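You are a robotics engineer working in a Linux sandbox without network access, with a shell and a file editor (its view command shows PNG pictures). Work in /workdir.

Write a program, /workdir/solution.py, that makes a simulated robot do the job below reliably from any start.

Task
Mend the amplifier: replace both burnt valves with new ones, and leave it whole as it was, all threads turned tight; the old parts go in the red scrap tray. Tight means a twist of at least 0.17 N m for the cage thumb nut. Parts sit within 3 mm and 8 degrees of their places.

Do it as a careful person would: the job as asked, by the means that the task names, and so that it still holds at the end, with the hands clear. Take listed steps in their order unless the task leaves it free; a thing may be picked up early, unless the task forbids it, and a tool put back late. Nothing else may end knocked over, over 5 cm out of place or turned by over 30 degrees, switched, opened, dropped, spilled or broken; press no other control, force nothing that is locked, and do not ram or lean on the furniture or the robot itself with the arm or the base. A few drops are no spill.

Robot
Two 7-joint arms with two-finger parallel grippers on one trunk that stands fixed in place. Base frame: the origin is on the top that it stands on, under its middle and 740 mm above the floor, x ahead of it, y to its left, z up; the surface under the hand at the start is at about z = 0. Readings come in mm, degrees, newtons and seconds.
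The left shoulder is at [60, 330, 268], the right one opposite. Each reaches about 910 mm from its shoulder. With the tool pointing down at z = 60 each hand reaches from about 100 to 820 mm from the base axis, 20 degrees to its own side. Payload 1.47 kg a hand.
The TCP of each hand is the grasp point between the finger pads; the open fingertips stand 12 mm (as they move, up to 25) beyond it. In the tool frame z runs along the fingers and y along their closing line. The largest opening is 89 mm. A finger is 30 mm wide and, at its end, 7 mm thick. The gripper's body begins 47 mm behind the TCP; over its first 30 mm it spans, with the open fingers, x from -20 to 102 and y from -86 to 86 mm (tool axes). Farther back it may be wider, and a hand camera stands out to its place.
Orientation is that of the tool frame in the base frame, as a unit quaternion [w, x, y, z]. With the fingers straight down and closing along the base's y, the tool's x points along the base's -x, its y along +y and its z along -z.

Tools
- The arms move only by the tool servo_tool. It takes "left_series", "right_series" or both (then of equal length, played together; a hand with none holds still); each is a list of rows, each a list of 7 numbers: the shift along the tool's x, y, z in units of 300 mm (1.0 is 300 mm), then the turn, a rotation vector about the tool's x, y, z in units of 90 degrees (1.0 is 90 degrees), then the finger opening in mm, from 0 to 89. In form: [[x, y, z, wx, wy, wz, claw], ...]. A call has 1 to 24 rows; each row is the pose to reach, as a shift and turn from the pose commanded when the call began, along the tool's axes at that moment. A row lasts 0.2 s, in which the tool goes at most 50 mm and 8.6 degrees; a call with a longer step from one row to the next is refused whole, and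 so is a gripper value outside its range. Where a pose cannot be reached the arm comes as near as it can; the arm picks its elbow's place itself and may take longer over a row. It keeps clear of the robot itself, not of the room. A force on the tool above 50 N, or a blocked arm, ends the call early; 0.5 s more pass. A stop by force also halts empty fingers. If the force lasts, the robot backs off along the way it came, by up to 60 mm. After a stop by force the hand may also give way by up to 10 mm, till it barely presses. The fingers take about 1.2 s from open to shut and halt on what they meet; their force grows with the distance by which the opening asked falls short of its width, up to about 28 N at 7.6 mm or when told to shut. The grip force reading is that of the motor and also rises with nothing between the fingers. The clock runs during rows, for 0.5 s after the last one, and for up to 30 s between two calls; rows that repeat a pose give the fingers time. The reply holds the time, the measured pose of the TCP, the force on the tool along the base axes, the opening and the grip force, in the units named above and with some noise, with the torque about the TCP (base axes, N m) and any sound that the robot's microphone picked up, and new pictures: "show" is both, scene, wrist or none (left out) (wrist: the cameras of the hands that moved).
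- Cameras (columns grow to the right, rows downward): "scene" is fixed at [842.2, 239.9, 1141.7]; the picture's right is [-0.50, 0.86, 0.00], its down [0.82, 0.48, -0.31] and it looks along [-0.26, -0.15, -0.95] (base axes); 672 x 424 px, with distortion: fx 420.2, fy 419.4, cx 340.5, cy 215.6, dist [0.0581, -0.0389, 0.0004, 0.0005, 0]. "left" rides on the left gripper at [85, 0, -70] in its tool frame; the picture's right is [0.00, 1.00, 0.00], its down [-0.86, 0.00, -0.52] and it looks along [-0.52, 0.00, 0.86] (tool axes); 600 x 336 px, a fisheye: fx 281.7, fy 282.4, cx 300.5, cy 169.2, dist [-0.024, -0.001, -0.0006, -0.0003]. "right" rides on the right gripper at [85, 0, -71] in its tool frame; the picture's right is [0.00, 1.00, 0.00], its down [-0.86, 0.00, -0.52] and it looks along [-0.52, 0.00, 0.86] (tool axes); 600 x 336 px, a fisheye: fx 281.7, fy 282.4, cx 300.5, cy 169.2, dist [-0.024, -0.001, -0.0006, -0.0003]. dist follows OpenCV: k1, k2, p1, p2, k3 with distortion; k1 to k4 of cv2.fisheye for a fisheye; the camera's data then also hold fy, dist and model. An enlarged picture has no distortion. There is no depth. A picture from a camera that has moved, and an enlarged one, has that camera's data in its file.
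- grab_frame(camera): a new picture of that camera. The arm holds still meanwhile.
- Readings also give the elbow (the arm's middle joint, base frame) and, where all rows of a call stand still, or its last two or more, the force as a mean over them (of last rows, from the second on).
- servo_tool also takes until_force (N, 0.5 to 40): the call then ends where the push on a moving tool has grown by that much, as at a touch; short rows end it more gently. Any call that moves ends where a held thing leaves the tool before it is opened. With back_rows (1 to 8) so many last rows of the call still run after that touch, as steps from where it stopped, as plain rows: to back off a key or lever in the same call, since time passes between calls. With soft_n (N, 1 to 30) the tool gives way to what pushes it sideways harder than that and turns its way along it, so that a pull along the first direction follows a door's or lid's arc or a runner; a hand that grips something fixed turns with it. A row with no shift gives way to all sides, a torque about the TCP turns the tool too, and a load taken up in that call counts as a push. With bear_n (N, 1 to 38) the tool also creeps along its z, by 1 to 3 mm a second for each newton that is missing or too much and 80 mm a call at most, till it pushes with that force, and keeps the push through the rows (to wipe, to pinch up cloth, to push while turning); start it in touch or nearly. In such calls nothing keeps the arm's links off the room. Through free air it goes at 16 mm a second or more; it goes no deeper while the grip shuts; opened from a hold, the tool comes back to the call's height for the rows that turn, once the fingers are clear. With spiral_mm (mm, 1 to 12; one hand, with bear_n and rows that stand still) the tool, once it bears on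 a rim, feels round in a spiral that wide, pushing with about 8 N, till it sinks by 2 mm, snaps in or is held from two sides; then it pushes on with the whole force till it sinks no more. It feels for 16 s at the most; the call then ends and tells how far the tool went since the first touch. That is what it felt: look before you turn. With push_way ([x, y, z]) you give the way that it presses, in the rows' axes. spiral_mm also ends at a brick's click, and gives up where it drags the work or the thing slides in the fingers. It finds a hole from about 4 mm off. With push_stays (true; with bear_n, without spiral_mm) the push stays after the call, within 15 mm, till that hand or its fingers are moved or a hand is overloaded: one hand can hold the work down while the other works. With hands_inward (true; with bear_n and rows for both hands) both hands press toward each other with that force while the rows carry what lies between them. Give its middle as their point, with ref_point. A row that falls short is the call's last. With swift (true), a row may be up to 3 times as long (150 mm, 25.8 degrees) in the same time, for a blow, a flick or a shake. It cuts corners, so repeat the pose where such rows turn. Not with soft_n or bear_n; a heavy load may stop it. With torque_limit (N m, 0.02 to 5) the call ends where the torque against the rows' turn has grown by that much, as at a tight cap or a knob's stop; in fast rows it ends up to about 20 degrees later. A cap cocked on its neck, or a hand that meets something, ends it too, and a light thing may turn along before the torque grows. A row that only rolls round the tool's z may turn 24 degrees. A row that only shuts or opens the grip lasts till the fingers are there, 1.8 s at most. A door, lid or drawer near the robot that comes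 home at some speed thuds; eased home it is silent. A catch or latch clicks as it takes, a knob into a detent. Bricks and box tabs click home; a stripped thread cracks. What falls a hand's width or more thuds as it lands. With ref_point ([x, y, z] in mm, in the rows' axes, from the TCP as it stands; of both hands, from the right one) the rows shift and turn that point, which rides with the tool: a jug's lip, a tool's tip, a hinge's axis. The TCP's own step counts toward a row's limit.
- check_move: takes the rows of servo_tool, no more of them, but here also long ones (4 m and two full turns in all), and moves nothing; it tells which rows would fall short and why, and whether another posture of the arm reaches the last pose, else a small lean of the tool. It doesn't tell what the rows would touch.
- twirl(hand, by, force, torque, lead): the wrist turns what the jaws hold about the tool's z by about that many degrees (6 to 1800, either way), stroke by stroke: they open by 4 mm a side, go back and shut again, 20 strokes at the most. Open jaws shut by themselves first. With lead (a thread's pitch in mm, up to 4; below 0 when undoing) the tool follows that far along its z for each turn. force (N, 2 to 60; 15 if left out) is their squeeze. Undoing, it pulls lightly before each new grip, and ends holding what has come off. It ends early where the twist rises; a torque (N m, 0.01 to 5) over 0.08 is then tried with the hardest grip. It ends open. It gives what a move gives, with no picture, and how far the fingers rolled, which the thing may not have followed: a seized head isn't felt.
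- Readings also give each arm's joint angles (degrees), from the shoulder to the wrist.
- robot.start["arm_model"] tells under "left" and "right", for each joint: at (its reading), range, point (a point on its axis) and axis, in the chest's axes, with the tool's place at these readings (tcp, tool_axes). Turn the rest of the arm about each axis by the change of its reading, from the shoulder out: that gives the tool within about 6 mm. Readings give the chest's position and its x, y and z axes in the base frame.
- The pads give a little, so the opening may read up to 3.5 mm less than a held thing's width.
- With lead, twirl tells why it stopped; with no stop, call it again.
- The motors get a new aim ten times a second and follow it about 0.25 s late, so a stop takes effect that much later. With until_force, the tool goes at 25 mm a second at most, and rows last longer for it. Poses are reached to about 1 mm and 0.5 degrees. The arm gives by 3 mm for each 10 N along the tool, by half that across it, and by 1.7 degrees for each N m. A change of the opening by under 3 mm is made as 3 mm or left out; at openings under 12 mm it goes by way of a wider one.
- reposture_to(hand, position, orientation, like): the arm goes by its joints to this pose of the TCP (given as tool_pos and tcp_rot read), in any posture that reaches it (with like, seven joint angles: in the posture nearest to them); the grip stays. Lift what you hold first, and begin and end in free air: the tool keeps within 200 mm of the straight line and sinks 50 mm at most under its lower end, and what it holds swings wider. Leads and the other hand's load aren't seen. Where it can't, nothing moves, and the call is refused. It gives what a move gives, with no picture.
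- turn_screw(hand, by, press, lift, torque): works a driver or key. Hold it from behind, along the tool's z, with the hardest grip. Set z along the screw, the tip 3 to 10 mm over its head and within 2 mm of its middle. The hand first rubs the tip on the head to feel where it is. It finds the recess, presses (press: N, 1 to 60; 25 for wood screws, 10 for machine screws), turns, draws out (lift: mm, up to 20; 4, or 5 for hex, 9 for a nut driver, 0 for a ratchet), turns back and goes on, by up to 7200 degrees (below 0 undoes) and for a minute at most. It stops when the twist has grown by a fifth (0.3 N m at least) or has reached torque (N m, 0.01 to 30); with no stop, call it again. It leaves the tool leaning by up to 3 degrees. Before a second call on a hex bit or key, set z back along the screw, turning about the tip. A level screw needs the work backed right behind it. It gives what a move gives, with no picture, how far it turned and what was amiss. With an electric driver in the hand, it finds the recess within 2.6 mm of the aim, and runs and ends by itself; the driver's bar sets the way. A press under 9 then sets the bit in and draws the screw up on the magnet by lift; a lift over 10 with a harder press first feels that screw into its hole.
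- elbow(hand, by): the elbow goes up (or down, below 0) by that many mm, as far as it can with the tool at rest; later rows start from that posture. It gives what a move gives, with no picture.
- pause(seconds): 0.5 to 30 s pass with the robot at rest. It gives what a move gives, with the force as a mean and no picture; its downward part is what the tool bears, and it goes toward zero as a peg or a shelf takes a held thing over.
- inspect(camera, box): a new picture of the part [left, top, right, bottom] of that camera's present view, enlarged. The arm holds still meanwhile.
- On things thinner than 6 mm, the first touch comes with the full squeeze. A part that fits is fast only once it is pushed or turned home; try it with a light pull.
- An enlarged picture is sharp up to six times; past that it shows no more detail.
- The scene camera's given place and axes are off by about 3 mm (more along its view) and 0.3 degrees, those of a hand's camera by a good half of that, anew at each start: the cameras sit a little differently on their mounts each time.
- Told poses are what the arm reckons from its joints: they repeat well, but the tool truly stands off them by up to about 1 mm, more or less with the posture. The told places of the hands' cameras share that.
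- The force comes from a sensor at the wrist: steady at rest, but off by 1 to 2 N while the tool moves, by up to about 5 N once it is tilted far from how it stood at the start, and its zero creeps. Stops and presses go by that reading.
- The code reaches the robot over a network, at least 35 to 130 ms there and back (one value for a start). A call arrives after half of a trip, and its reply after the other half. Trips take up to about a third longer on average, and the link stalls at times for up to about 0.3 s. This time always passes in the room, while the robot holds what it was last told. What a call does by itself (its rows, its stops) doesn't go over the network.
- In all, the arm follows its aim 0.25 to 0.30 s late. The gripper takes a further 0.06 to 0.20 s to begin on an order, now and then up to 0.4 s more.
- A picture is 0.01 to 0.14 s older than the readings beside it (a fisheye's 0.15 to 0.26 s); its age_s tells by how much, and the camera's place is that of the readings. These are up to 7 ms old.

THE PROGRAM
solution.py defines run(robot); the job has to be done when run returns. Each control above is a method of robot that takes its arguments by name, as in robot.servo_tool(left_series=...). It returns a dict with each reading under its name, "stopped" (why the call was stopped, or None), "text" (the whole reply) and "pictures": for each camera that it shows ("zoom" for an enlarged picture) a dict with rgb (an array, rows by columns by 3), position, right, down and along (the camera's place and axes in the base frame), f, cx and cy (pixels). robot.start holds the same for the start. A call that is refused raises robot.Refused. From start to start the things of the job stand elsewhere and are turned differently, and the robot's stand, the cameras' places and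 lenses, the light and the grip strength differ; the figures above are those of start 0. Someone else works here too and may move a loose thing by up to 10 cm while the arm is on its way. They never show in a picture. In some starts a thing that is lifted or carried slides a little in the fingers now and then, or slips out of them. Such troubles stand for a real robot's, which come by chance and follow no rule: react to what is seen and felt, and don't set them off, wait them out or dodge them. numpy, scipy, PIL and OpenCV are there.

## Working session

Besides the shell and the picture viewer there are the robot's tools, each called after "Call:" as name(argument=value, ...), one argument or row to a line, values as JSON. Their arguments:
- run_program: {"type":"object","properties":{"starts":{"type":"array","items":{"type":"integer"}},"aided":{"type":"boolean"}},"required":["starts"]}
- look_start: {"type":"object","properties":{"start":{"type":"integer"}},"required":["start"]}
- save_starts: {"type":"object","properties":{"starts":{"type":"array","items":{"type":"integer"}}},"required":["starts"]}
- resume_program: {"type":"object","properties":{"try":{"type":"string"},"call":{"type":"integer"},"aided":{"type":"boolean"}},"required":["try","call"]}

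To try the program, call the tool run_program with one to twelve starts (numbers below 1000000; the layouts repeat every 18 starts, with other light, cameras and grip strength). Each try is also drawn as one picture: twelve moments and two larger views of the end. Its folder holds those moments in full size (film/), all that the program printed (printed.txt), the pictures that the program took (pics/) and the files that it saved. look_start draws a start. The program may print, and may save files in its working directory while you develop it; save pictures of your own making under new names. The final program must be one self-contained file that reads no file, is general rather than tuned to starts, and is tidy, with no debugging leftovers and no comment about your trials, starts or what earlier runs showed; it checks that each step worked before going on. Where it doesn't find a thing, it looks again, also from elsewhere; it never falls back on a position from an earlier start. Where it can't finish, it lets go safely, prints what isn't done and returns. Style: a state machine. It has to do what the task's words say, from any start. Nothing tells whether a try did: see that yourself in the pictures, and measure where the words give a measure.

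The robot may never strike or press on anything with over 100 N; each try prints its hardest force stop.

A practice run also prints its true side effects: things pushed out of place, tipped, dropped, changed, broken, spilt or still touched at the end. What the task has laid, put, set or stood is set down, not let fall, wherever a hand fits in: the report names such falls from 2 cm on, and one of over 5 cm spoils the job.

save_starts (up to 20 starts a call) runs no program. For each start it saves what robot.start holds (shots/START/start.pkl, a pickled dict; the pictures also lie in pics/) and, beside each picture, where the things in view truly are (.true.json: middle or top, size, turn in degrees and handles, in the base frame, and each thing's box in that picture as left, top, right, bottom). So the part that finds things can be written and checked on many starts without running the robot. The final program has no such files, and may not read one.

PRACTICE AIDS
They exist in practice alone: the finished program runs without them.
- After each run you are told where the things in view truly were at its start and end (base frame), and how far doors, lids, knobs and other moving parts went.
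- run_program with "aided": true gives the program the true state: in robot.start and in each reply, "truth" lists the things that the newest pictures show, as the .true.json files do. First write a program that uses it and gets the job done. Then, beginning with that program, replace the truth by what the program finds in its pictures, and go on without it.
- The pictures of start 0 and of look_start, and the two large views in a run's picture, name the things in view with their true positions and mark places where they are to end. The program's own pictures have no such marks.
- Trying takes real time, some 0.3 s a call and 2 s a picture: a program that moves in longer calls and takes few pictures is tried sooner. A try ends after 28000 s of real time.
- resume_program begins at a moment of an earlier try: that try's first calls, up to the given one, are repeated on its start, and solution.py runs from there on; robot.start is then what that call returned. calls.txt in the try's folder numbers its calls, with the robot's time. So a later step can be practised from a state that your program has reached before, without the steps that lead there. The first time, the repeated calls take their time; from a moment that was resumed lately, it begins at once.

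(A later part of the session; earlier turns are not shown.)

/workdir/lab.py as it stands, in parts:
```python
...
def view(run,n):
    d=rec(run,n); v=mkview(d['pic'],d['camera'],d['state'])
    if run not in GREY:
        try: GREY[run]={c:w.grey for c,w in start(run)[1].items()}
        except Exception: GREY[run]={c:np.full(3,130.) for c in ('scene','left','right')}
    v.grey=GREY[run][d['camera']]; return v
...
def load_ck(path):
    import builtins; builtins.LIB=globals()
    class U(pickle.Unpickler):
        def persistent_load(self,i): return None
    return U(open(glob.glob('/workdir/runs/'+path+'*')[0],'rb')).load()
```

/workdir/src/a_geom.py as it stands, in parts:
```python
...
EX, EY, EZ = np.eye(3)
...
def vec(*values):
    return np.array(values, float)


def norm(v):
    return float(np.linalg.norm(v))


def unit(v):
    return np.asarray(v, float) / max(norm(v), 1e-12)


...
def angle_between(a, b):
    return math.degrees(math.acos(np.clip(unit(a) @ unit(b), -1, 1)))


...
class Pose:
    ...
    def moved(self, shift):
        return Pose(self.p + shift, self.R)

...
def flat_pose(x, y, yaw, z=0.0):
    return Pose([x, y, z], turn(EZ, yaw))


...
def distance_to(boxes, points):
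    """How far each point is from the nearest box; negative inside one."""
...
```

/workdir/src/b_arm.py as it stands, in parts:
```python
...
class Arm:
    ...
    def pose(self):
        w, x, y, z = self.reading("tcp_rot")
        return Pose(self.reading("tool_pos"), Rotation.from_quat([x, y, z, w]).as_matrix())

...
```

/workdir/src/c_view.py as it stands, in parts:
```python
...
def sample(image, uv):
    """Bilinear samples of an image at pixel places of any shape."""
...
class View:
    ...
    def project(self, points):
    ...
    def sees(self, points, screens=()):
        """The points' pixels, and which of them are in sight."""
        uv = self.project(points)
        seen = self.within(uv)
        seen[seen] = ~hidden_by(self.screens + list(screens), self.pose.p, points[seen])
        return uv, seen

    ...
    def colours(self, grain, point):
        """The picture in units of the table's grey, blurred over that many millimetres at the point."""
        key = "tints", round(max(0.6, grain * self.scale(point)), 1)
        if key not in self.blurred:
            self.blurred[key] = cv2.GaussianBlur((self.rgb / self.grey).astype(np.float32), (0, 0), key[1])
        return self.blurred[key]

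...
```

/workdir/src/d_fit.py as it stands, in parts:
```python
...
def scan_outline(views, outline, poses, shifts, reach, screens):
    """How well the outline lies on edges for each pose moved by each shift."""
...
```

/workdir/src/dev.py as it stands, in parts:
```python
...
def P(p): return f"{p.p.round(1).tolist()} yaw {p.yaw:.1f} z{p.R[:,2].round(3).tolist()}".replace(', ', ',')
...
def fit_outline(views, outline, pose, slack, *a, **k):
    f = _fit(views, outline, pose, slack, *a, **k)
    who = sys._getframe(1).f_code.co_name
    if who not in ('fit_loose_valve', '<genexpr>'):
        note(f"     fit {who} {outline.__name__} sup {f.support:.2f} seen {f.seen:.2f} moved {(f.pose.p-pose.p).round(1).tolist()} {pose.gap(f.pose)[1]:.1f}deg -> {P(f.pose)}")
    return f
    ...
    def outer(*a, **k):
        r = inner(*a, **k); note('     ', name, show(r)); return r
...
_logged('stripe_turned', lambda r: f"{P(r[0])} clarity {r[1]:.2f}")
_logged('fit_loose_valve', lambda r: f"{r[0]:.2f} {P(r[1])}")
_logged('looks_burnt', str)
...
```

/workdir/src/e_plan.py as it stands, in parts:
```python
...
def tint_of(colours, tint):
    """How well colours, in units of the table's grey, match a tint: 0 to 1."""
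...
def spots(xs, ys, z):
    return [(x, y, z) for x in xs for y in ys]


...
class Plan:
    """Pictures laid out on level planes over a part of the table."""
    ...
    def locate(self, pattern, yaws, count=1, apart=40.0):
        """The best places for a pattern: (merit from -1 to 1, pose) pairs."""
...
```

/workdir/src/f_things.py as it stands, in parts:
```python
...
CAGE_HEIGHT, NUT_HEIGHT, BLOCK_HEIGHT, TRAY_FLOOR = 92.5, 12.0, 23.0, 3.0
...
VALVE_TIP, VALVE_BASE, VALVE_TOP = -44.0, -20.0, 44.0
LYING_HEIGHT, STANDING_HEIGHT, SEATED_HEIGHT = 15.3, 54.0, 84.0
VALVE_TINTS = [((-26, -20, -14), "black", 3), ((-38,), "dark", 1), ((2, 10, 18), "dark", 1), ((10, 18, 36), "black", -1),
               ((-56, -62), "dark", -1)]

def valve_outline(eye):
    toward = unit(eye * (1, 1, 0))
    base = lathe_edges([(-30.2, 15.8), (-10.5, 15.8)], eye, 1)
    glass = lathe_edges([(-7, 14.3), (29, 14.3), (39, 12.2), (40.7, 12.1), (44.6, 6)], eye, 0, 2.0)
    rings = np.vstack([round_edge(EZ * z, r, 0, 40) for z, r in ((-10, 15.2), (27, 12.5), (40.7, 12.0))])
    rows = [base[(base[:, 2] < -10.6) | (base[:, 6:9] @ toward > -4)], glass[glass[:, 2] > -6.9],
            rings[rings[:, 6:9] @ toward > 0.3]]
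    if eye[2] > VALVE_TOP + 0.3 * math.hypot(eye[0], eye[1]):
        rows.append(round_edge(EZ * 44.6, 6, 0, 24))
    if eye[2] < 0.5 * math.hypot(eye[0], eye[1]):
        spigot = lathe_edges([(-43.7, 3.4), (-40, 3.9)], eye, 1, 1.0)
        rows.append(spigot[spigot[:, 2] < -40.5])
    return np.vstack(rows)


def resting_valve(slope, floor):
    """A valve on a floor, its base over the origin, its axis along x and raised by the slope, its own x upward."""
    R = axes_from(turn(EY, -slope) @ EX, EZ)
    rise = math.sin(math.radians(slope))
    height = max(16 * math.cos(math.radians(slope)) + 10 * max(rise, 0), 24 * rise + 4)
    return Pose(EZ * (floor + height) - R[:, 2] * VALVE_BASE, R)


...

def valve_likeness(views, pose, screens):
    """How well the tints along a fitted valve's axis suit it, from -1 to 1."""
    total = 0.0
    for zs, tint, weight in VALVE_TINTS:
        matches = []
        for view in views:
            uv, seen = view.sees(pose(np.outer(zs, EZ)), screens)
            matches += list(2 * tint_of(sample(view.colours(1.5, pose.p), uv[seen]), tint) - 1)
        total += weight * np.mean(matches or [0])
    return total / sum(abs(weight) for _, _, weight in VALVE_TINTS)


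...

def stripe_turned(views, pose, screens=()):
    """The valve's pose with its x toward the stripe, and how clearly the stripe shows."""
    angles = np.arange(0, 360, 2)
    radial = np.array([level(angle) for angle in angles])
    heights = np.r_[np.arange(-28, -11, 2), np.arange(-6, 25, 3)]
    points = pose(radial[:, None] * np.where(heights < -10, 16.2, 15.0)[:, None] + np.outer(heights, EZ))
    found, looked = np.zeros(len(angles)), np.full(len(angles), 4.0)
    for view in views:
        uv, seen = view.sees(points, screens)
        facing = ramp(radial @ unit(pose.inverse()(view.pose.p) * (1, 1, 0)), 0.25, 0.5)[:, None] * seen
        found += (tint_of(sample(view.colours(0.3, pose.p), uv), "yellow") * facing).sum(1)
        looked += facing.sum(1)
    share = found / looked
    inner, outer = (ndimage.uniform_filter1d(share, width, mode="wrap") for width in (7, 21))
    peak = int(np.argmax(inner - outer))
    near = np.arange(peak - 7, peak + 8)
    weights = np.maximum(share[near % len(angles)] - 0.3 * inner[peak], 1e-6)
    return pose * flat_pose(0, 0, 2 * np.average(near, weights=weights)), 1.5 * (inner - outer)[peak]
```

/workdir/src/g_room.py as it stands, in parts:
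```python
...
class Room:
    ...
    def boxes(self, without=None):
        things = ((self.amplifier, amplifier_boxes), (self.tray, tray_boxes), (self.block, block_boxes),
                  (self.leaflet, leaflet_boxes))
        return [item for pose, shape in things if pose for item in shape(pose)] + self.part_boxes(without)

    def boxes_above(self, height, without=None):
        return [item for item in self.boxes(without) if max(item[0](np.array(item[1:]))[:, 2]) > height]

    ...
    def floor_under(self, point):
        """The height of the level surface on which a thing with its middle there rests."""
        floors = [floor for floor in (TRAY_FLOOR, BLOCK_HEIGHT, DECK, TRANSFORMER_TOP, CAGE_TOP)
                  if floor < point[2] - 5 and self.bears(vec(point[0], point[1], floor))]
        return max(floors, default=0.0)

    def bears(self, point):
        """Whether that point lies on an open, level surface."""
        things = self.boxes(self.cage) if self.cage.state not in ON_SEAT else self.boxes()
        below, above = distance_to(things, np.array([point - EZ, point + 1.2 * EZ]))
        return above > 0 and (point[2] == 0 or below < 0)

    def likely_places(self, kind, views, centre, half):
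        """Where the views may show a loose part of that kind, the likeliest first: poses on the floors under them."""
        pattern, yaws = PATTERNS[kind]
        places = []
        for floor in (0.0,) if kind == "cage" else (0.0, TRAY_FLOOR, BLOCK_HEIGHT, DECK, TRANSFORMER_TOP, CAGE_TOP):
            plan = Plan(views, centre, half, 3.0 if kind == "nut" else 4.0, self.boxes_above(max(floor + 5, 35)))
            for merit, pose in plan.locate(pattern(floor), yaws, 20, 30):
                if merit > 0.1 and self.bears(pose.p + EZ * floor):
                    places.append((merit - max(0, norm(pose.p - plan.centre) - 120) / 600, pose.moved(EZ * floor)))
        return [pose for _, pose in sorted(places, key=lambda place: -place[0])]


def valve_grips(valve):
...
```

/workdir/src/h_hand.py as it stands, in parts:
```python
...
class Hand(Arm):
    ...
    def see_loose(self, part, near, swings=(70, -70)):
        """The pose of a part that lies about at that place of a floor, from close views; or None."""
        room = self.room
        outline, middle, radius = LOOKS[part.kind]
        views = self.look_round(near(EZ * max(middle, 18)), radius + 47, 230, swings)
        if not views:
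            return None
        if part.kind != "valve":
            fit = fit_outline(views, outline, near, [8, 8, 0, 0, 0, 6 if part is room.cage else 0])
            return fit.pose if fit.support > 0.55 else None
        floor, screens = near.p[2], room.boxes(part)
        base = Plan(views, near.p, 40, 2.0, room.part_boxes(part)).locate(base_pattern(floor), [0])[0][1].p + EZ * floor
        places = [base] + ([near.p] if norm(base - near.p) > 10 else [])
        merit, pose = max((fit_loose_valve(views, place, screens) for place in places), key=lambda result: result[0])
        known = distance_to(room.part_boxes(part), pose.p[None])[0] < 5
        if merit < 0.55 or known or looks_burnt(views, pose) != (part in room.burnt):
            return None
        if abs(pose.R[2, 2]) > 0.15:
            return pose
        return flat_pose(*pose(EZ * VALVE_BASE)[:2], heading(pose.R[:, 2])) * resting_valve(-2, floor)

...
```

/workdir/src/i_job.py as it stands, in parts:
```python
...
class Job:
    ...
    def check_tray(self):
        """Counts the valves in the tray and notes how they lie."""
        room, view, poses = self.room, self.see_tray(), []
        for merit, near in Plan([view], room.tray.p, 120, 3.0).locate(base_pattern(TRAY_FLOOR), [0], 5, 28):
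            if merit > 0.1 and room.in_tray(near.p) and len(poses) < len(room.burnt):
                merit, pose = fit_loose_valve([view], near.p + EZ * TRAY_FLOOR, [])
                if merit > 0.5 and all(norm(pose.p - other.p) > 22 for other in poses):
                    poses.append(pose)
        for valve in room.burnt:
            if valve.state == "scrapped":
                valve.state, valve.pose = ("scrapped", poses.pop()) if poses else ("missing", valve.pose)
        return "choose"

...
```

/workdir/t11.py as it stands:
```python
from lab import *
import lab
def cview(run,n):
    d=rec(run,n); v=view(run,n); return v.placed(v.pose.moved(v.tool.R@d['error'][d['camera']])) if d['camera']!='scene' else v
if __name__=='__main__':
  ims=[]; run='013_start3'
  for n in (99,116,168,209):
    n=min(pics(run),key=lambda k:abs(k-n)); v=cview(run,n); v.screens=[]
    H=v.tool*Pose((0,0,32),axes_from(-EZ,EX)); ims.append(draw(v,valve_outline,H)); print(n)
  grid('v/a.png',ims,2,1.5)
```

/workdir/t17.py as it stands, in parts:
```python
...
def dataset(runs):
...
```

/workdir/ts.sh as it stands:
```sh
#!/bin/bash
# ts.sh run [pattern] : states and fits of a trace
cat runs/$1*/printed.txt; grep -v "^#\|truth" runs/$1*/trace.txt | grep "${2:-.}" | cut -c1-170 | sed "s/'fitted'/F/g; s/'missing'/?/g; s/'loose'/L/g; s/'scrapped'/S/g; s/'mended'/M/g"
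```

```bash
cd /workdir; cat > t18.py <<'EOF'
from t17 import *
D=dataset(['015_start71','016_start70','016_start67','018_start85'])
TRUE=set(range(21))|{25,32,35,45}
CK={}
def room_of(d):
    if d['ck'] not in CK: CK[d['ck']]=load_ck(d['ck'])[0]
    return CK[d['ck']].room
def across_points(view,pose,zs,offs=(-9,-5,0,5,9)):
    side=unit(np.cross(pose.R[:,2],view.pose.p-pose.p))
    return pose(np.outer(zs,EZ))[:,None]+np.outer(offs,side)
if __name__=='__main__':
  for k,d in enumerate(D):
    views=[cview(d['run'],n) for n in d['ns']]; pose=d['pose']; room=room_of(d)
    fixed=[b for p,s in ((room.amplifier,amplifier_boxes),(room.tray,tray_boxes),(room.block,block_boxes),(room.leaflet,leaflet_boxes)) for b in s(p)]
    fit=fit_outline(views,valve_outline,pose,[.5,.5,.5,1,1,0],fixed)
    gap=distance_to(fixed,pose(np.outer((-28,-20,-12,0,15,30),EZ))).min()
    low=pose(np.outer((-28,-20,-12,0,15,30),EZ))[:,2].min()
    cols=np.vstack([sample(v.colours(1.0,pose.p),v.project(across_points(v,pose,(0,6,12,18,24)))).reshape(-1,3) for v in views])
    keep=tint_of(cols,'yellow')<.3
    r,g,b=(cols+.03).T
    br=np.percentile((r-b)/g,[25,50]); 
    print(k,'T' if k in TRUE else 'F',f"m {d['merit']:.2f} sup {fit.support:.2f} seen {fit.seen:.2f} like {valve_likeness(views,pose,fixed):.2f} gap {gap:.0f} low {low:.0f} brown {br.round(2)} stripe {stripe_turned(views,pose,fixed)[1]:.2f} nv {len(views)}",pose.p.round())
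EOF
python3 t18.py
```

```text
0 T m 0.95 sup 0.73 seen 0.93 like 0.55 gap 15 low 11 brown [-0.01  0.01] stripe 0.53 nv 2 [ 578. -135.   13.]
1 T m 0.76 sup 0.67 seen 1.00 like 0.29 gap 24 low 11 brown [-0.01  0.01] stripe 0.16 nv 2 [689. -85.  13.]
2 T m 0.91 sup 0.71 seen 1.00 like 0.53 gap 31 low 13 brown [0.   0.03] stripe 0.56 nv 2 [ 562. -136.   14.]
3 T m 1.00 sup 0.86 seen 0.91 like 0.40 gap 17 low 12 brown [-0.01  0.01] stripe 0.55 nv 2 [ 577. -130.   13.]
4 T m 1.03 sup 0.81 seen 1.00 like 0.55 gap 32 low 13 brown [0.01 0.03] stripe 0.60 nv 2 [ 562. -130.   14.]
5 T m 0.78 sup 0.73 seen 1.00 like 0.14 gap 35 low 12 brown [0.01 0.02] stripe 0.00 nv 2 [700. -84.  14.]
6 T m 0.85 sup 0.73 seen 1.00 like 0.31 gap 17 low 16 brown [-0.02  0.01] stripe 0.34 nv 2 [ 633. -166.   17.]
7 T m 0.76 sup 0.69 seen 0.98 like 0.17 gap 16 low 15 brown [-0.02  0.  ] stripe 0.58 nv 2 [ 571. -324.   17.]
8 T m 0.92 sup 0.72 seen 1.00 like 0.50 gap 18 low 14 brown [-0.01  0.01] stripe 0.67 nv 2 [ 641. -163.   16.]
9 T m 0.94 sup 0.76 seen 1.00 like 0.51 gap 18 low 16 brown [0.   0.02] stripe 0.58 nv 2 [ 650. -160.   18.]
10 T m 0.82 sup 0.68 seen 1.00 like 0.38 gap 35 low 14 brown [0.   0.02] stripe 0.60 nv 2 [ 571. -340.   14.]
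11 T m 0.73 sup 0.59 seen 1.00 like 0.37 gap 25 low 14 brown [-0.02  0.  ] stripe 0.51 nv 2 [ 665. -236.   16.]
12 T m 0.74 sup 0.71 seen 1.00 like 0.13 gap 12 low 18 brown [0.01 0.02] stripe 0.54 nv 2 [ 606. -137.   41.]
13 T m 0.90 sup 0.68 seen 1.00 like 0.54 gap 33 low 15 brown [-0.    0.01] stripe 0.61 nv 2 [ 672. -237.   16.]
14 T m 1.03 sup 0.87 seen 0.98 like 0.40 gap 5 low 8 brown [0.5  0.75] stripe 0.19 nv 1 [581. 423.  11.]
15 T m 0.87 sup 0.71 seen 1.00 like 0.37 gap 14 low 17 brown [0.38 0.71] stripe 0.18 nv 1 [531. 414.  19.]
16 T m 0.94 sup 0.83 seen 1.00 like 0.26 gap 12 low 15 brown [0.53 0.75] stripe 0.18 nv 1 [582. 424.  17.]
17 T m 0.80 sup 0.68 seen 1.00 like 0.29 gap 25 low 14 brown [-0.01  0.02] stripe 0.45 nv 2 [ 663. -236.   16.]
18 T m 0.75 sup 0.73 seen 1.00 like 0.07 gap 12 low 17 brown [0.03 0.05] stripe 0.48 nv 2 [ 603. -138.   40.]
19 T m 0.61 sup 0.68 seen 1.00 like -0.16 gap 46 low 14 brown [0.03 0.06] stripe 0.72 nv 2 [ 682. -239.   15.]
20 T m 0.65 sup 0.73 seen 1.00 like -0.19 gap 46 low 14 brown [0.03 0.06] stripe 0.72 nv 2 [ 682. -239.   15.]
21 F m 0.11 sup 0.18 seen 1.00 like -0.14 gap 212 low 16 brown [-0.24 -0.18] stripe 0.00 nv 2 [ 516. -536.   40.]
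22 F m 0.01 sup 0.14 seen 1.00 like -0.31 gap 180 low 17 brown [-0.26 -0.24] stripe 0.00 nv 2 [ 478. -473.   40.]
23 F m 0.31 sup 0.27 seen 1.00 like 0.14 gap 215 low 15 brown [-0.05  0.01] stripe 0.00 nv 2 [ 526. -539.   39.]
24 F m 0.12 sup 0.17 seen 1.00 like -0.16 gap 188 low 19 brown [-0.22 -0.2 ] stripe 0.00 nv 2 [ 508. -511.   41.]
25 T m 0.76 sup 0.70 seen 1.00 like -0.12 gap 12 low 18 brown [0.02 0.05] stripe 0.37 nv 2 [ 603. -138.   40.]
26 F m 0.55 sup 0.52 seen 0.48 like 0.07 gap -16 low 16 brown [0.02 0.05] stripe 0.00 nv 2 [ 604. -118.   23.]
27 F m 0.48 sup 0.51 seen 0.37 like -0.04 gap -25 low 66 brown [-0.05 -0.04] stripe 0.00 nv 2 [527. -68.  76.]
28 F m 0.40 sup 0.39 seen 0.59 like 0.01 gap -14 low 62 brown [-0.04 -0.03] stripe 0.00 nv 2 [522. -86.  86.]
29 F m 0.06 sup 0.23 seen 1.00 like -0.41 gap 167 low 12 brown [0.07 0.1 ] stripe 0.05 nv 2 [ 792. -387.   13.]
30 F m -0.01 sup 0.18 seen 1.00 like -0.43 gap 173 low 14 brown [0.08 0.09] stripe 0.00 nv 2 [ 821. -380.   17.]
31 F m 0.48 sup 0.41 seen 0.51 like 0.20 gap 2 low 15 brown [0.05 0.08] stripe 0.17 nv 2 [639. -34.  23.]
32 T m 0.67 sup 0.75 seen 1.00 like -0.19 gap 46 low 14 brown [0.03 0.06] stripe 0.72 nv 2 [ 682. -239.   15.]
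33 F m 0.55 sup 0.56 seen 0.28 like 0.00 gap -23 low 59 brown [-0.06 -0.05] stripe 0.00 nv 2 [531. -67.  76.]
34 F m 0.35 sup 0.33 seen 0.62 like 0.02 gap -14 low 69 brown [-0.58 -0.37] stripe 0.00 nv 2 [509. -62.  91.]
35 T m 0.77 sup 0.77 seen 1.00 like -0.00 gap 45 low 13 brown [0.02 0.05] stripe 0.72 nv 2 [ 682. -239.   14.]
36 F m 0.33 sup 0.32 seen 1.00 like -0.06 gap 15 low 18 brown [0.59 0.62] stripe 0.02 nv 2 [453.  31.  40.]
37 F m 0.44 sup 0.47 seen 1.00 like -0.14 gap 18 low 21 brown [0.57 0.62] stripe 0.07 nv 2 [451.  32.  43.]
38 F m 0.64 sup 0.47 seen 0.69 like 0.41 gap -7 low 16 brown [0.01 0.04] stripe 0.04 nv 2 [631. -36.  33.]
39 F m 0.38 sup 0.32 seen 1.00 like 0.15 gap 20 low 125 brown [-0.06 -0.06] stripe 0.00 nv 2 [565. 197. 149.]
40 F m 0.55 sup 0.52 seen 0.52 like 0.13 gap -2 low 18 brown [0.08 0.09] stripe 0.02 nv 2 [638. -30.  19.]
41 F m 0.50 sup 0.46 seen 0.70 like 0.10 gap -9 low 17 brown [-0.05 -0.03] stripe 0.15 nv 2 [626.   6.  40.]
42 F m 0.48 sup 0.36 seen 1.00 like 0.30 gap 13 low 123 brown [-0.04 -0.01] stripe 0.00 nv 2 [544. 216. 123.]
43 F m 0.44 sup 0.32 seen 1.00 like 0.32 gap 16 low 126 brown [-0.01  0.04] stripe 0.00 nv 2 [570. 198. 127.]
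44 F m 0.77 sup 0.39 seen 1.00 like 0.92 gap 14 low 64 brown [0.06 0.45] stripe 0.27 nv 2 [628.  91.  65.]
45 T m 0.67 sup 0.75 seen 1.00 like -0.18 gap 45 low 13 brown [0.03 0.06] stripe 0.73 nv 2 [ 682. -239.   15.]
46 F m 0.49 sup 0.46 seen 0.75 like -0.02 gap -4 low 18 brown [-0.06 -0.03] stripe 0.26 nv 2 [632.   8.  39.]
47 F m 0.48 sup 0.46 seen 0.28 like 0.10 gap -11 low 12 brown [-0.03  0.07] stripe 0.11 nv 2 [631.  74.  25.]
48 F m 0.60 sup 0.48 seen 0.56 like 0.19 gap -16 low 15 brown [-0.01  0.27] stripe 0.32 nv 2 [622.  44.  37.]
49 F m 0.57 sup 0.48 seen 0.76 like 0.33 gap -4 low 13 brown [-0.03  0.06] stripe 0.11 nv 2 [641.  80.  30.]
50 F m 0.56 sup 0.47 seen 0.58 like 0.21 gap -16 low 17 brown [-0.    0.25] stripe 0.26 nv 2 [623.  58.  40.]
```

```bash
cd /workdir; python3 - <<'EOF'
import re
p='src/f_things.py'; s=open(p).read()
a=s.index('VALVE_TINTS = '); b=s.index('def valve_outline')
s=s[:a]+'''# Heights on a valve, how far to either side, the tint and its weight.
VALVE_TINTS = [((-26, -20, -14), 10, "black", 3), ((-38,), 1, "dark", 1), ((2, 10, 18), 6, "dark", 1),
               ((10, 18, 36), 8, "black", -1), ((-56, -62), 4, "dark", -1)]


'''+s[b:]
a=s.index('def valve_likeness'); b=s.index('def stripe_turned')
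s=s[:a]+'''def valve_colours(views, pose, heights, half_width, screens=()):
    """The colours that show across a valve at these heights."""
    colours = []
    for view in views:
        side = unit(np.cross(pose.R[:, 2], view.pose.p - pose.p))
        points = pose(np.outer(heights, EZ))[:, None] + np.outer(np.linspace(-half_width, half_width, 5), side)
        uv, seen = view.sees(points, screens)
        colours.append(sample(view.colours(1.2, pose.p), uv[seen]))
    return np.vstack(colours)


def valve_likeness(views, pose, screens):
    """How well the tints on a fitted valve suit it, from -1 to 1."""
    total = 0.0
    for heights, half_width, tint, weight in VALVE_TINTS:
        matches = 2 * tint_of(valve_colours(views, pose, heights, half_width, screens), tint) - 1
        total += weight * matches.sum() / max(len(matches), 1)
    return total / sum(abs(weight) for *_, weight in VALVE_TINTS)


def looks_burnt(views, pose):
    """Whether a valve's glass is brown."""
    r, g, b = valve_colours(views, pose, (0, 6, 12, 18, 24), 10).T + 0.03
    return bool(np.count_nonzero((r - b) / g > 0.3) > 0.55 * len(g))


def fit_loose_valve(views, near, screens):
    """The pose of a valve that lies or leans, clear of the screens, with its base about over that point; or None."""
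    poses = [flat_pose(near[0], near[1], yaw) * resting_valve(slope, near[2])
             for slope, step in ((-2, 8), (20, 10), (38, 12), (54, 15)) for yaw in range(0, 360, step)]
    shifts = np.array(spots(np.arange(-15, 16, 2.5), np.arange(-15, 16, 2.5), 0))
    spine = np.outer((-28, -12, 0, 15, 30), EZ)
    merits = scan_outline(views, valve_outline, poses, shifts, 1.5, screens)
    merits -= distance_to(screens, np.array([pose(spine) for pose in poses])[:, None] + shifts[:, None]).min(-1) < 0
    guesses, results = [], []
    for k in np.argsort(-merits.max(1)):
        if len(guesses) < 6 and all(angle_between(poses[k].R[:, 2], other.R[:, 2]) > 22 for other in guesses):
            guesses.append(poses[k].moved(shifts[merits[k].argmax()]))
    for guess in guesses:
        fit = fit_outline(views, valve_outline, guess, [3, 3, 3, 7, 7, 0], screens)
        if fit.support > 0.52 and fit.seen > 0.35 and distance_to(screens, fit.pose(spine)).min() > 5:
            results.append((fit.support + 0.4 * valve_likeness(views, fit.pose, screens), fit.pose))
    merit, pose = max(results, key=lambda result: result[0], default=(0, None))
    return pose if merit > 0.55 else None


'''+s[b:]
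open(p,'w').write(s)

p='src/h_hand.py'; s=open(p).read()
a=s.index('        places = [base] + ([near.p]'); b=s.index('        if abs(pose.R[2, 2]) > 0.15:\n            return pose')
s=s[:a]+'''        pose = fit_loose_valve(views, base, screens)
        if pose is None and norm(base - near.p) > 10:
            pose = fit_loose_valve(views, near.p, screens)
        if pose is None or looks_burnt(views, pose) != (part in room.burnt):
            return None
'''+s[b:]
open(p,'w').write(s)

p='src/i_job.py'; s=open(p).read()
s=s.replace('''                merit, pose = fit_loose_valve([view], near.p + EZ * TRAY_FLOOR, [])
                if merit > 0.5 and all(''','''                pose = fit_loose_valve([view], near.p + EZ * TRAY_FLOOR, [])
                if pose and all(''')
open(p,'w').write(s)

p='src/g_room.py'; s=open(p).read()
old=s[s.index('            plan = Plan(views, centre, half, 3.0'):s.index('        return [pose for _, pose in sorted(places')]
new='''            plan = Plan(views, centre, half, 3.0 if kind == "nut" else 4.0, self.boxes_above(max(floor + 5, 35)))
            for merit, pose in plan.locate(pattern(floor), yaws, 20, 30):
                place = pose.moved(EZ * floor)
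                if merit > 0.1 and self.bears(place.p) and distance_to(self.boxes(), place(EZ * 16)[None])[0] > 7:
                    far, high = max(0, norm(pose.p - plan.centre) - 120), floor > BLOCK_HEIGHT
                    places.append((merit - far / 600 - 0.25 * high, place))
'''
s=s.replace(old,new)
open(p,'w').write(s)
p='src/dev.py'; s=open(p).read()
s=s.replace('''lambda r: f"{r[0]:.2f} {P(r[1])}")''','''lambda r: '0.00 None' if r is None else f"1.00 {P(r)}")''')
open(p,'w').write(s)
EOF
cat > t19.py <<'EOF'
from t18 import *
import multiprocessing as mp
def one(k):
    d=D[k]; views=[cview(d['run'],n) for n in d['ns']]; pose=d['pose']; room=room_of(d)
    fixed=[b for p,s in ((room.amplifier,amplifier_boxes),(room.tray,tray_boxes),(room.block,block_boxes),(room.leaflet,leaflet_boxes)) for b in s(p)]
    if d['st']=='check_tray': fixed=[]
    base=pose(EZ*VALVE_BASE); fl=room.floor_under(base+EZ*0)
    t=time.time(); r=fit_loose_valve(views,vec(base[0]+3,base[1]-3,fl),fixed)
    return f"{k} {'T' if k in TRUE else 'F'} like {valve_likeness(views,pose,fixed):.2f} burnt {looks_burnt(views,pose)} floor {fl} -> "+('None' if r is None else f"{norm(r.p-pose.p):.1f} mm {angle_between(r.R[:,2],pose.R[:,2]):.1f} deg")+f" {time.time()-t:.1f}s"
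with mp.Pool(os.cpu_count()) as P_: print('\n'.join(P_.map(one,range(len(D)))))
EOF
nproc; time OMP_NUM_THREADS=1 OPENBLAS_NUM_THREADS=1 python3 t19.py
```

```text
2
0 T like 0.50 burnt False floor 0.0 -> 0.0 mm 0.0 deg 2.5s
1 T like 0.33 burnt False floor 0.0 -> 0.1 mm 0.0 deg 2.4s
2 T like 0.41 burnt False floor 0.0 -> 0.0 mm 0.0 deg 2.4s
3 T like 0.42 burnt False floor 0.0 -> 0.1 mm 0.0 deg 2.3s
4 T like 0.46 burnt False floor 0.0 -> 0.0 mm 0.0 deg 2.3s
5 T like 0.22 burnt False floor 0.0 -> 0.1 mm 0.1 deg 2.2s
6 T like 0.37 burnt False floor 0.0 -> 0.0 mm 0.0 deg 2.4s
7 T like 0.28 burnt False floor 0.0 -> 0.1 mm 0.1 deg 2.6s
8 T like 0.47 burnt False floor 0.0 -> 0.1 mm 0.0 deg 2.6s
9 T like 0.42 burnt False floor 0.0 -> 0.1 mm 0.0 deg 2.5s
10 T like 0.39 burnt False floor 0.0 -> 0.1 mm 0.1 deg 2.5s
11 T like 0.36 burnt False floor 0.0 -> 0.1 mm 0.0 deg 2.4s
12 T like 0.12 burnt False floor 0.0 -> 0.1 mm 0.0 deg 2.3s
13 T like 0.38 burnt False floor 0.0 -> 0.1 mm 0.1 deg 2.5s
14 T like 0.37 burnt True floor 3.0 -> 0.1 mm 0.1 deg 0.8s
15 T like 0.31 burnt True floor 3.0 -> 0.1 mm 0.1 deg 0.7s
16 T like 0.25 burnt True floor 0.0 -> 0.3 mm 0.0 deg 0.7s
17 T like 0.24 burnt False floor 0.0 -> 0.1 mm 0.2 deg 2.4s
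18 T like 0.05 burnt False floor 0.0 -> 0.1 mm 0.0 deg 2.4s
19 T like 0.25 burnt False floor 0.0 -> 0.0 mm 0.0 deg 2.4s
20 T like 0.18 burnt False floor 0.0 -> 0.1 mm 0.0 deg 2.4s
21 F like -0.15 burnt False floor 0.0 -> None 2.4s
22 F like -0.32 burnt False floor 0.0 -> None 2.4s
23 F like 0.02 burnt False floor 0.0 -> None 2.5s
24 F like -0.17 burnt False floor 0.0 -> None 2.5s
25 T like -0.12 burnt False floor 0.0 -> 0.7 mm 0.9 deg 2.4s
26 F like 0.06 burnt False floor 0.0 -> None 2.1s
27 F like -0.05 burnt False floor 0.0 -> None 1.4s
28 F like 0.01 burnt False floor 0.0 -> None 1.5s
29 F like -0.42 burnt False floor 0.0 -> None 2.4s
30 F like -0.43 burnt False floor 0.0 -> None 2.4s
31 F like 0.23 burnt False floor 0.0 -> None 2.3s
32 T like 0.17 burnt False floor 0.0 -> 0.0 mm 0.1 deg 2.5s
33 F like 0.00 burnt False floor 0.0 -> None 1.5s
34 F like 0.03 burnt False floor 0.0 -> None 1.6s
35 T like 0.14 burnt False floor 0.0 -> 0.1 mm 0.1 deg 2.3s
36 F like 0.12 burnt True floor 3.0 -> None 2.4s
37 F like -0.16 burnt True floor 3.0 -> None 2.4s
38 F like 0.15 burnt False floor 0.0 -> None 2.1s
39 F like 0.04 burnt False floor 0.0 -> None 1.4s
40 F like 0.13 burnt False floor 0.0 -> None 2.3s
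41 F like 0.37 burnt False floor 0.0 -> None 2.1s
42 F like 0.29 burnt False floor 110.0 -> None 2.5s
43 F like 0.28 burnt False floor 110.0 -> None 2.4s
44 F like 0.24 burnt False floor 50.0 -> None 2.5s
45 T like 0.16 burnt False floor 0.0 -> 0.1 mm 0.0 deg 2.5s
46 F like 0.20 burnt False floor 0.0 -> None 2.3s
47 F like -0.06 burnt False floor 0.0 -> None 2.1s
48 F like 0.14 burnt False floor 0.0 -> None 2.0s
49 F like 0.30 burnt False floor 0.0 -> None 2.4s
50 F like 0.12 burnt False floor 0.0 -> None 2.2s
real	0m59.664s
user	1m45.574s
sys	0m4.973s
```

```bash
cd /workdir
ls runs/018_start85/ck_* | tail -22; cat > src/e12.py <<'EOF'

RESUME = '018_start85/ck_144'
MAX_SETBACKS = 4
EOF
./mk.sh dev e12; cat mk.sh; python3 -c "import ast;ast.parse(open('solution.py').read())"; ./ts.sh 018 | head -60 | cut -c1-170
```

```text
runs/018_start85/ck_144_roll_away.pkl
runs/018_start85/ck_154_find_again.pkl
runs/018_start85/ck_158_search_block.pkl
runs/018_start85/ck_158_search_seats.pkl
runs/018_start85/ck_189_search_table.pkl
runs/018_start85/ck_205_fetch_lying.pkl
runs/018_start85/ck_205_recover.pkl
runs/018_start85/ck_207_survey.pkl
runs/018_start85/ck_216_search_near.pkl
runs/018_start85/ck_216_search_seats.pkl
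runs/018_start85/ck_236_fetch_lying.pkl
runs/018_start85/ck_236_recover.pkl
runs/018_start85/ck_238_survey.pkl
runs/018_start85/ck_248_search_near.pkl
runs/018_start85/ck_248_search_seats.pkl
runs/018_start85/ck_265_measure.pkl
runs/018_start85/ck_271_fetch_lying.pkl
runs/018_start85/ck_271_recover.pkl
runs/018_start85/ck_273_survey.pkl
runs/018_start85/ck_282_search_near.pkl
runs/018_start85/ck_282_search_seats.pkl
runs/018_start85/ck_316_fetch_lying.pkl
#!/bin/bash
# mk.sh name... : solution.py = library + named parts
cd /workdir/src; cat [a-z]_*.py $(for n in "$@"; do echo $n.py; done) > ../solution.py; python3 -m py_compile ../solution.py
fetch_lying: the new valve lies where no hand can take it
fetch_lying: the new valve lies where no hand can take it
fetch_lying: the new valve lies where no hand can take it
fetch_lying: the new valve lies where no hand can take it
== survey (call 0) real 0s [F, F, F, F, F, ?, ?]
     fit furnish <lambda> sup 0.83 seen 1.00 moved [-0.2, 2.1, -0.0] 0.1deg -> [561.8,68.1,-0.0] yaw 88.1 z[0.0,0.0,1.0]
     fit furnish <lambda> sup 0.84 seen 1.00 moved [-2.6, 3.5, 0.0] 0.1deg -> [559.4,69.5,0.0] yaw 88.1 z[0.0,-0.0,1.0]
     fit furnish <lambda> sup 0.80 seen 1.00 moved [-2.9, 4.5, -0.0] 0.2deg -> [559.1,70.5,-0.0] yaw 87.8 z[0.0,-0.0,1.0]
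     fit furnish <lambda> sup 0.90 seen 1.00 moved [-0.6, 6.0, -0.0] 0.3deg -> [561.4,72.0,-0.0] yaw 88.3 z[0.0,0.0,1.0]
     fit furnish tray_outline sup 0.87 seen 1.00 moved [2.8, -9.8, -0.0] 1.4deg -> [564.8,410.2,-0.0] yaw 54.6 z[0.0,-0.0,1.0]
     fit furnish tray_outline sup 0.86 seen 1.00 moved [0.3, -5.9, 0.0] 1.5deg -> [562.3,414.1,0.0] yaw 54.5 z[-0.0,0.0,1.0]
     fit furnish tray_outline sup 0.84 seen 1.00 moved [3.0, -0.2, -0.0] 1.0deg -> [565.0,419.8,-0.0] yaw 55.0 z[-0.0,-0.0,1.0]
     fit furnish tray_outline sup 0.84 seen 1.00 moved [0.5, 1.2, -0.0] 1.8deg -> [562.5,421.2,-0.0] yaw 54.2 z[0.0,-0.0,1.0]
     fit furnish block_outline sup 1.00 seen 1.00 moved [3.7, 5.1, 0.0] 1.2deg -> [601.7,-240.9,0.0] yaw 85.2 z[0.0,-0.0,1.0]
     fit furnish block_outline sup 0.99 seen 1.00 moved [1.3, 5.3, -0.0] 1.2deg -> [599.3,-240.7,-0.0] yaw 85.2 z[0.0,-0.0,1.0]
     fit furnish block_outline sup 0.94 seen 1.00 moved [2.5, 4.7, -0.0] 0.3deg -> [600.5,-241.3,-0.0] yaw 83.7 z[-0.0,-0.0,1.0]
     fit furnish block_outline sup 1.00 seen 1.00 moved [4.1, 6.7, 0.0] 1.4deg -> [602.1,-239.3,0.0] yaw 85.4 z[0.0,0.0,1.0]
== measure (call 10) real 34s [F, F, F, F, F, ?, ?]
     fit mount_error nut_outline sup 0.59 seen 1.00 moved [3.2, -0.8, -0.0] 0.0deg -> [564.9,136.7,142.5] yaw 88.1 z[0.0,0.0,1.0]
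     fit mount_error nut_outline sup 0.86 seen 1.00 moved [1.6, -1.6, -0.0] 0.0deg -> [563.3,135.8,142.5] yaw 88.1 z[0.0,-0.0,1.0]
     fit mount_error nut_outline sup 0.95 seen 1.00 moved [2.0, -0.5, -0.0] 0.0deg -> [563.7,136.9,142.5] yaw 88.1 z[0.0,-0.0,1.0]
      mount_error [-0.73  0.57  2.2 ]
     fit measure nut_outline sup 0.82 seen 1.00 moved [2.4, -1.2, 0.0] 0.0deg -> [564.0,136.2,142.5] yaw 88.1 z[-0.0,-0.0,1.0]
     fit measure nut_outline sup 0.80 seen 1.00 moved [2.7, -0.7, -0.0] 0.0deg -> [559.9,0.8,142.5] yaw 88.1 z[0.0,-0.0,1.0]
== undo_nut (call 18) real 55s [F, F, F, F, F, ?, ?]
     fit sight nut_outline sup 0.85 seen 1.00 moved [0.5, -0.8, -0.0] 0.0deg -> [564.5,135.7,142.5] yaw 88.2 z[-0.0,0.0,1.0]
== park (call 38) real 276s ['held', F, F, F, F, ?, ?]
     fit see_load nut_outline sup 0.90 seen 0.89 moved [-0.6, 1.0, 0.0] 1.7deg -> [563.9,136.4,171.9] yaw 145.0 z[0.019,-0.013,1.0]
== undo_nut (call 45) real 314s [L, F, F, F, F, ?, ?]
     fit sight nut_outline sup 0.87 seen 1.00 moved [0.3, -0.5, -0.0] 0.0deg -> [560.2,0.1,142.5] yaw 88.2 z[-0.0,0.0,1.0]
== park (call 67) real 555s [L, 'held', F, F, F, ?, ?]
     fit see_load nut_outline sup 0.95 seen 0.84 moved [0.3, 0.6, -0.5] 1.1deg -> [560.4,0.9,171.3] yaw 135.7 z[0.017,-0.01,1.0]
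== lift_cage (call 73) real 591s [L, L, F, F, F, ?, ?]
     fit sight cage_outline sup 0.72 seen 1.00 moved [-0.2, -0.0, 0.0] 0.2deg -> [561.8,68.5,50.0] yaw 88.4 z[0.0,0.0,1.0]
== park (call 81) real 619s [L, L, 'held', F, F, ?, ?]
     fit see_load cage_outline sup 0.91 seen 0.88 moved [0.1, -1.0, -0.0] 0.1deg -> [562.0,68.0,168.1] yaw 88.4 z[-0.0,0.001,1.0]
== pull_valve (call 88) real 647s [L, L, L, F, F, ?, ?]
     fit pull_valve <lambda> sup 0.63 seen 0.54 moved [0.9, -0.2, -0.0] 0.3deg -> [562.8,68.3,-0.0] yaw 88.0 z[0.0,-0.0,1.0]
== scrap (call 97) real 677s [L, L, L, 'held', F, ?, ?]
     fit see_load valve_outline sup 0.67 seen 0.89 moved [0.6, -0.8, -0.0] 0.7deg -> [563.5,93.9,216.6] yaw -1.9 z[-0.0,-0.008,1.0]
     fit see_tray tray_outline sup 0.77 seen 0.87 moved [-0.2, 3.1, 0.0] 0.0deg -> [564.6,413.2,-0.0] yaw 54.5 z[-0.0,-0.0,1.0]
== check_tray (call 105) real 713s [L, L, L, S, F, ?, ?]
     fit see_tray tray_outline sup 0.74 seen 1.00 moved [-0.6, 7.0, 0.0] 0.0deg -> [563.9,420.2,-0.0] yaw 54.6 z[-0.0,-0.0,1.0]
      fit_loose_valve 1.03 [581.4,422.8,11.2] yaw 144.2 z[-0.81,0.577,-0.101]
== pull_valve (call 107) real 720s [L, L, L, S, F, ?, ?]
     fit pull_valve <lambda> sup 0.70 seen 0.54 moved [0.8, -0.9, 0.0] 0.6deg -> [562.7,67.6,0.0] yaw 88.8 z[-0.0,0.0,1.0]
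== scrap (call 117) real 753s [L, L, L, S, 'held', ?, ?]
     fit see_load valve_outline sup 0.69 seen 0.91 moved [0.3, 0.6, -1.4] 1.3deg -> [561.2,42.4,214.5] yaw -1.8 z[0.008,0.023,1.0]
     fit see_tray tray_outline sup 0.87 seen 0.89 moved [-0.0, 0.1, 0.0] 0.0deg -> [563.9,420.3,-0.0] yaw 54.6 z[-0.0,-0.0,1.0]
== check_tray (call 125) real 790s [L, L, L, S, S, ?, ?]
     fit see_tray tray_outline sup 0.79 seen 1.00 moved [0.0, 0.6, -0.0] 0.0deg -> [564.0,420.9,-0.0] yaw 54.6 z[0.0,-0.0,1.0]
      fit_loose_valve 0.87 [531.3,414.1,19.1] yaw 128.4 z[-0.642,0.763,-0.075]
      fit_loose_valve 0.94 [581.5,423.8,17.2] yaw 144.1 z[-0.814,0.578,-0.06]
== search_seats (call 127) real 797s [L, L, L, S, S, ?, ?]
== search_block (call 127) real 797s [L, L, L, S, S, ?, ?]
     fit search_block block_outline sup 1.00 seen 1.00 moved [-2.3, -1.5, -0.0] 0.1deg -> [599.3,-242.3,0.0] yaw 85.1 z[0.0,-0.0,1.0]
     fit mount_error block_outline sup 1.00 seen 1.00 moved [1.2, 1.5, 0.0] 0.2deg -> [600.6,-240.8,0.0] yaw 85.3 z[0.0,-0.0,1.0]
     fit mount_error block_outline sup 0.99 seen 1.00 moved [1.0, 0.0, -0.0] 0.1deg -> [600.3,-242.3,0.0] yaw 85.1 z[0.0,-0.0,1.0]
     fit mount_error block_outline sup 0.99 seen 1.00 moved [1.2, 0.5, 0.0] 0.1deg -> [600.6,-241.9,0.0] yaw 85.2 z[0.0,-0.0,1.0]
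      mount_error [0.24 0.17 0.72]
```

```bash
cd /workdir; ls runs/018_start85/ck_144*; sed -i "s#ck_144'#ck_144_fetch'#" src/e12.py; ./mk.sh dev e12; tail -3 solution.py; grep -n "^14[2-6]" runs/018_start85/calls.txt | cut -c1-150; sed -n 143,146p runs/018_start85/calls.txt | cut -c1-150
```

```text
runs/018_start85/ck_144_fetch_lying.pkl
runs/018_start85/ck_144_roll_away.pkl

RESUME = '018_start85/ck_144_fetch'
MAX_SETBACKS = 4
142:142 300.8 s inspect
143:143 303.2 s servo_tool
144:144 303.4 s inspect
145:145 309.7 s servo_tool
146:146 309.8 s inspect
143 303.2 s servo_tool
144 303.4 s inspect
145 309.7 s servo_tool
146 309.8 s inspect
```

Call:
resume_program(
  try="018_start85",
  call=144,
)

```text
start 85: the program ran to its end; ended at 1218 s after 507 calls; force stops 0; side effects: none; picture: runs/019_start85/film.png
truly, at the start (base frame, mm): amplifier chassis middle [568.0, 68.0, 77.0], turned 88.0 degrees; valve cage middle [561.0, 68.0, 96.0], turned 88.0 degrees; new valve middle [665.0, -236.0, 15.0], turned -3.0 degrees; new valve middle [604.0, -138.0, 40.0], turned -40.0 degrees; cage thumb nut middle [559.0, 0.0, 149.0], turned 88.0 degrees; cage thumb nut middle [563.0, 136.0, 149.0], turned 88.0 degrees; burnt valve middle [560.0, 42.0, 84.0], turned 88.0 degrees; burnt valve middle [562.0, 94.0, 84.0], turned 88.0 degrees; red scrap tray top [563.0, 417.0, 3.0], turned 55.0 degrees; amplifier leaflet middle [220.0, 0.0, 133.0], turned 83.0 degrees
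truly, at the end (base frame, mm): amplifier chassis middle [568.0, 68.0, 77.0], turned 88.0 degrees; valve cage middle [410.0, 43.0, 46.0], turned 90.0 degrees; new valve middle [561.0, 42.0, 84.0], turned 88.0 degrees; new valve middle [255.0, 306.0, 16.0], turned -66.0 degrees; cage thumb nut middle [447.0, 283.0, 6.0], turned 158.0 degrees; cage thumb nut middle [422.0, 198.0, 6.0], turned 98.0 degrees; burnt valve middle [530.0, 413.0, 19.0], turned -138.0 degrees; burnt valve middle [581.0, 423.0, 19.0], turned -123.0 degrees; red scrap tray top [563.0, 417.0, 3.0], turned 55.0 degrees; green band t-shirt middle [411.0, -544.0, 46.0], its own corners (two of the hem, then the upper outer ends) [[313.0, -501.0, 2.0], [345.0, -520.0, 1.0], [315.0, -584.0, 30.0], [315.0, -569.0, 4.0]], the middle of its top edge [470.0, -565.0, 79.0], 13% lying open; orange jack plug middle [348.0, 446.0, 16.0], turned 1.0 degrees; orange jack plug middle [314.0, 446.0, 16.0], turned 0.0 degrees; blue jack plug middle [274.0, 446.0, 16.0], turned 178.0 degrees; red scrap tray middle [563.0, 417.0, 15.0], turned 55.0 degrees; blue jack plug middle [240.0, 446.0, 16.0], turned 1.0 degrees; orange patch cord middle [331.0, 564.0, 12.0]
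pick_up: the new valve has slipped out of the right hand
plug: the new valve does not go into its socket
pick_up: the new valve has slipped out of the left hand
pick_up: the left hand finds no way to [245. 302.  89.]
```

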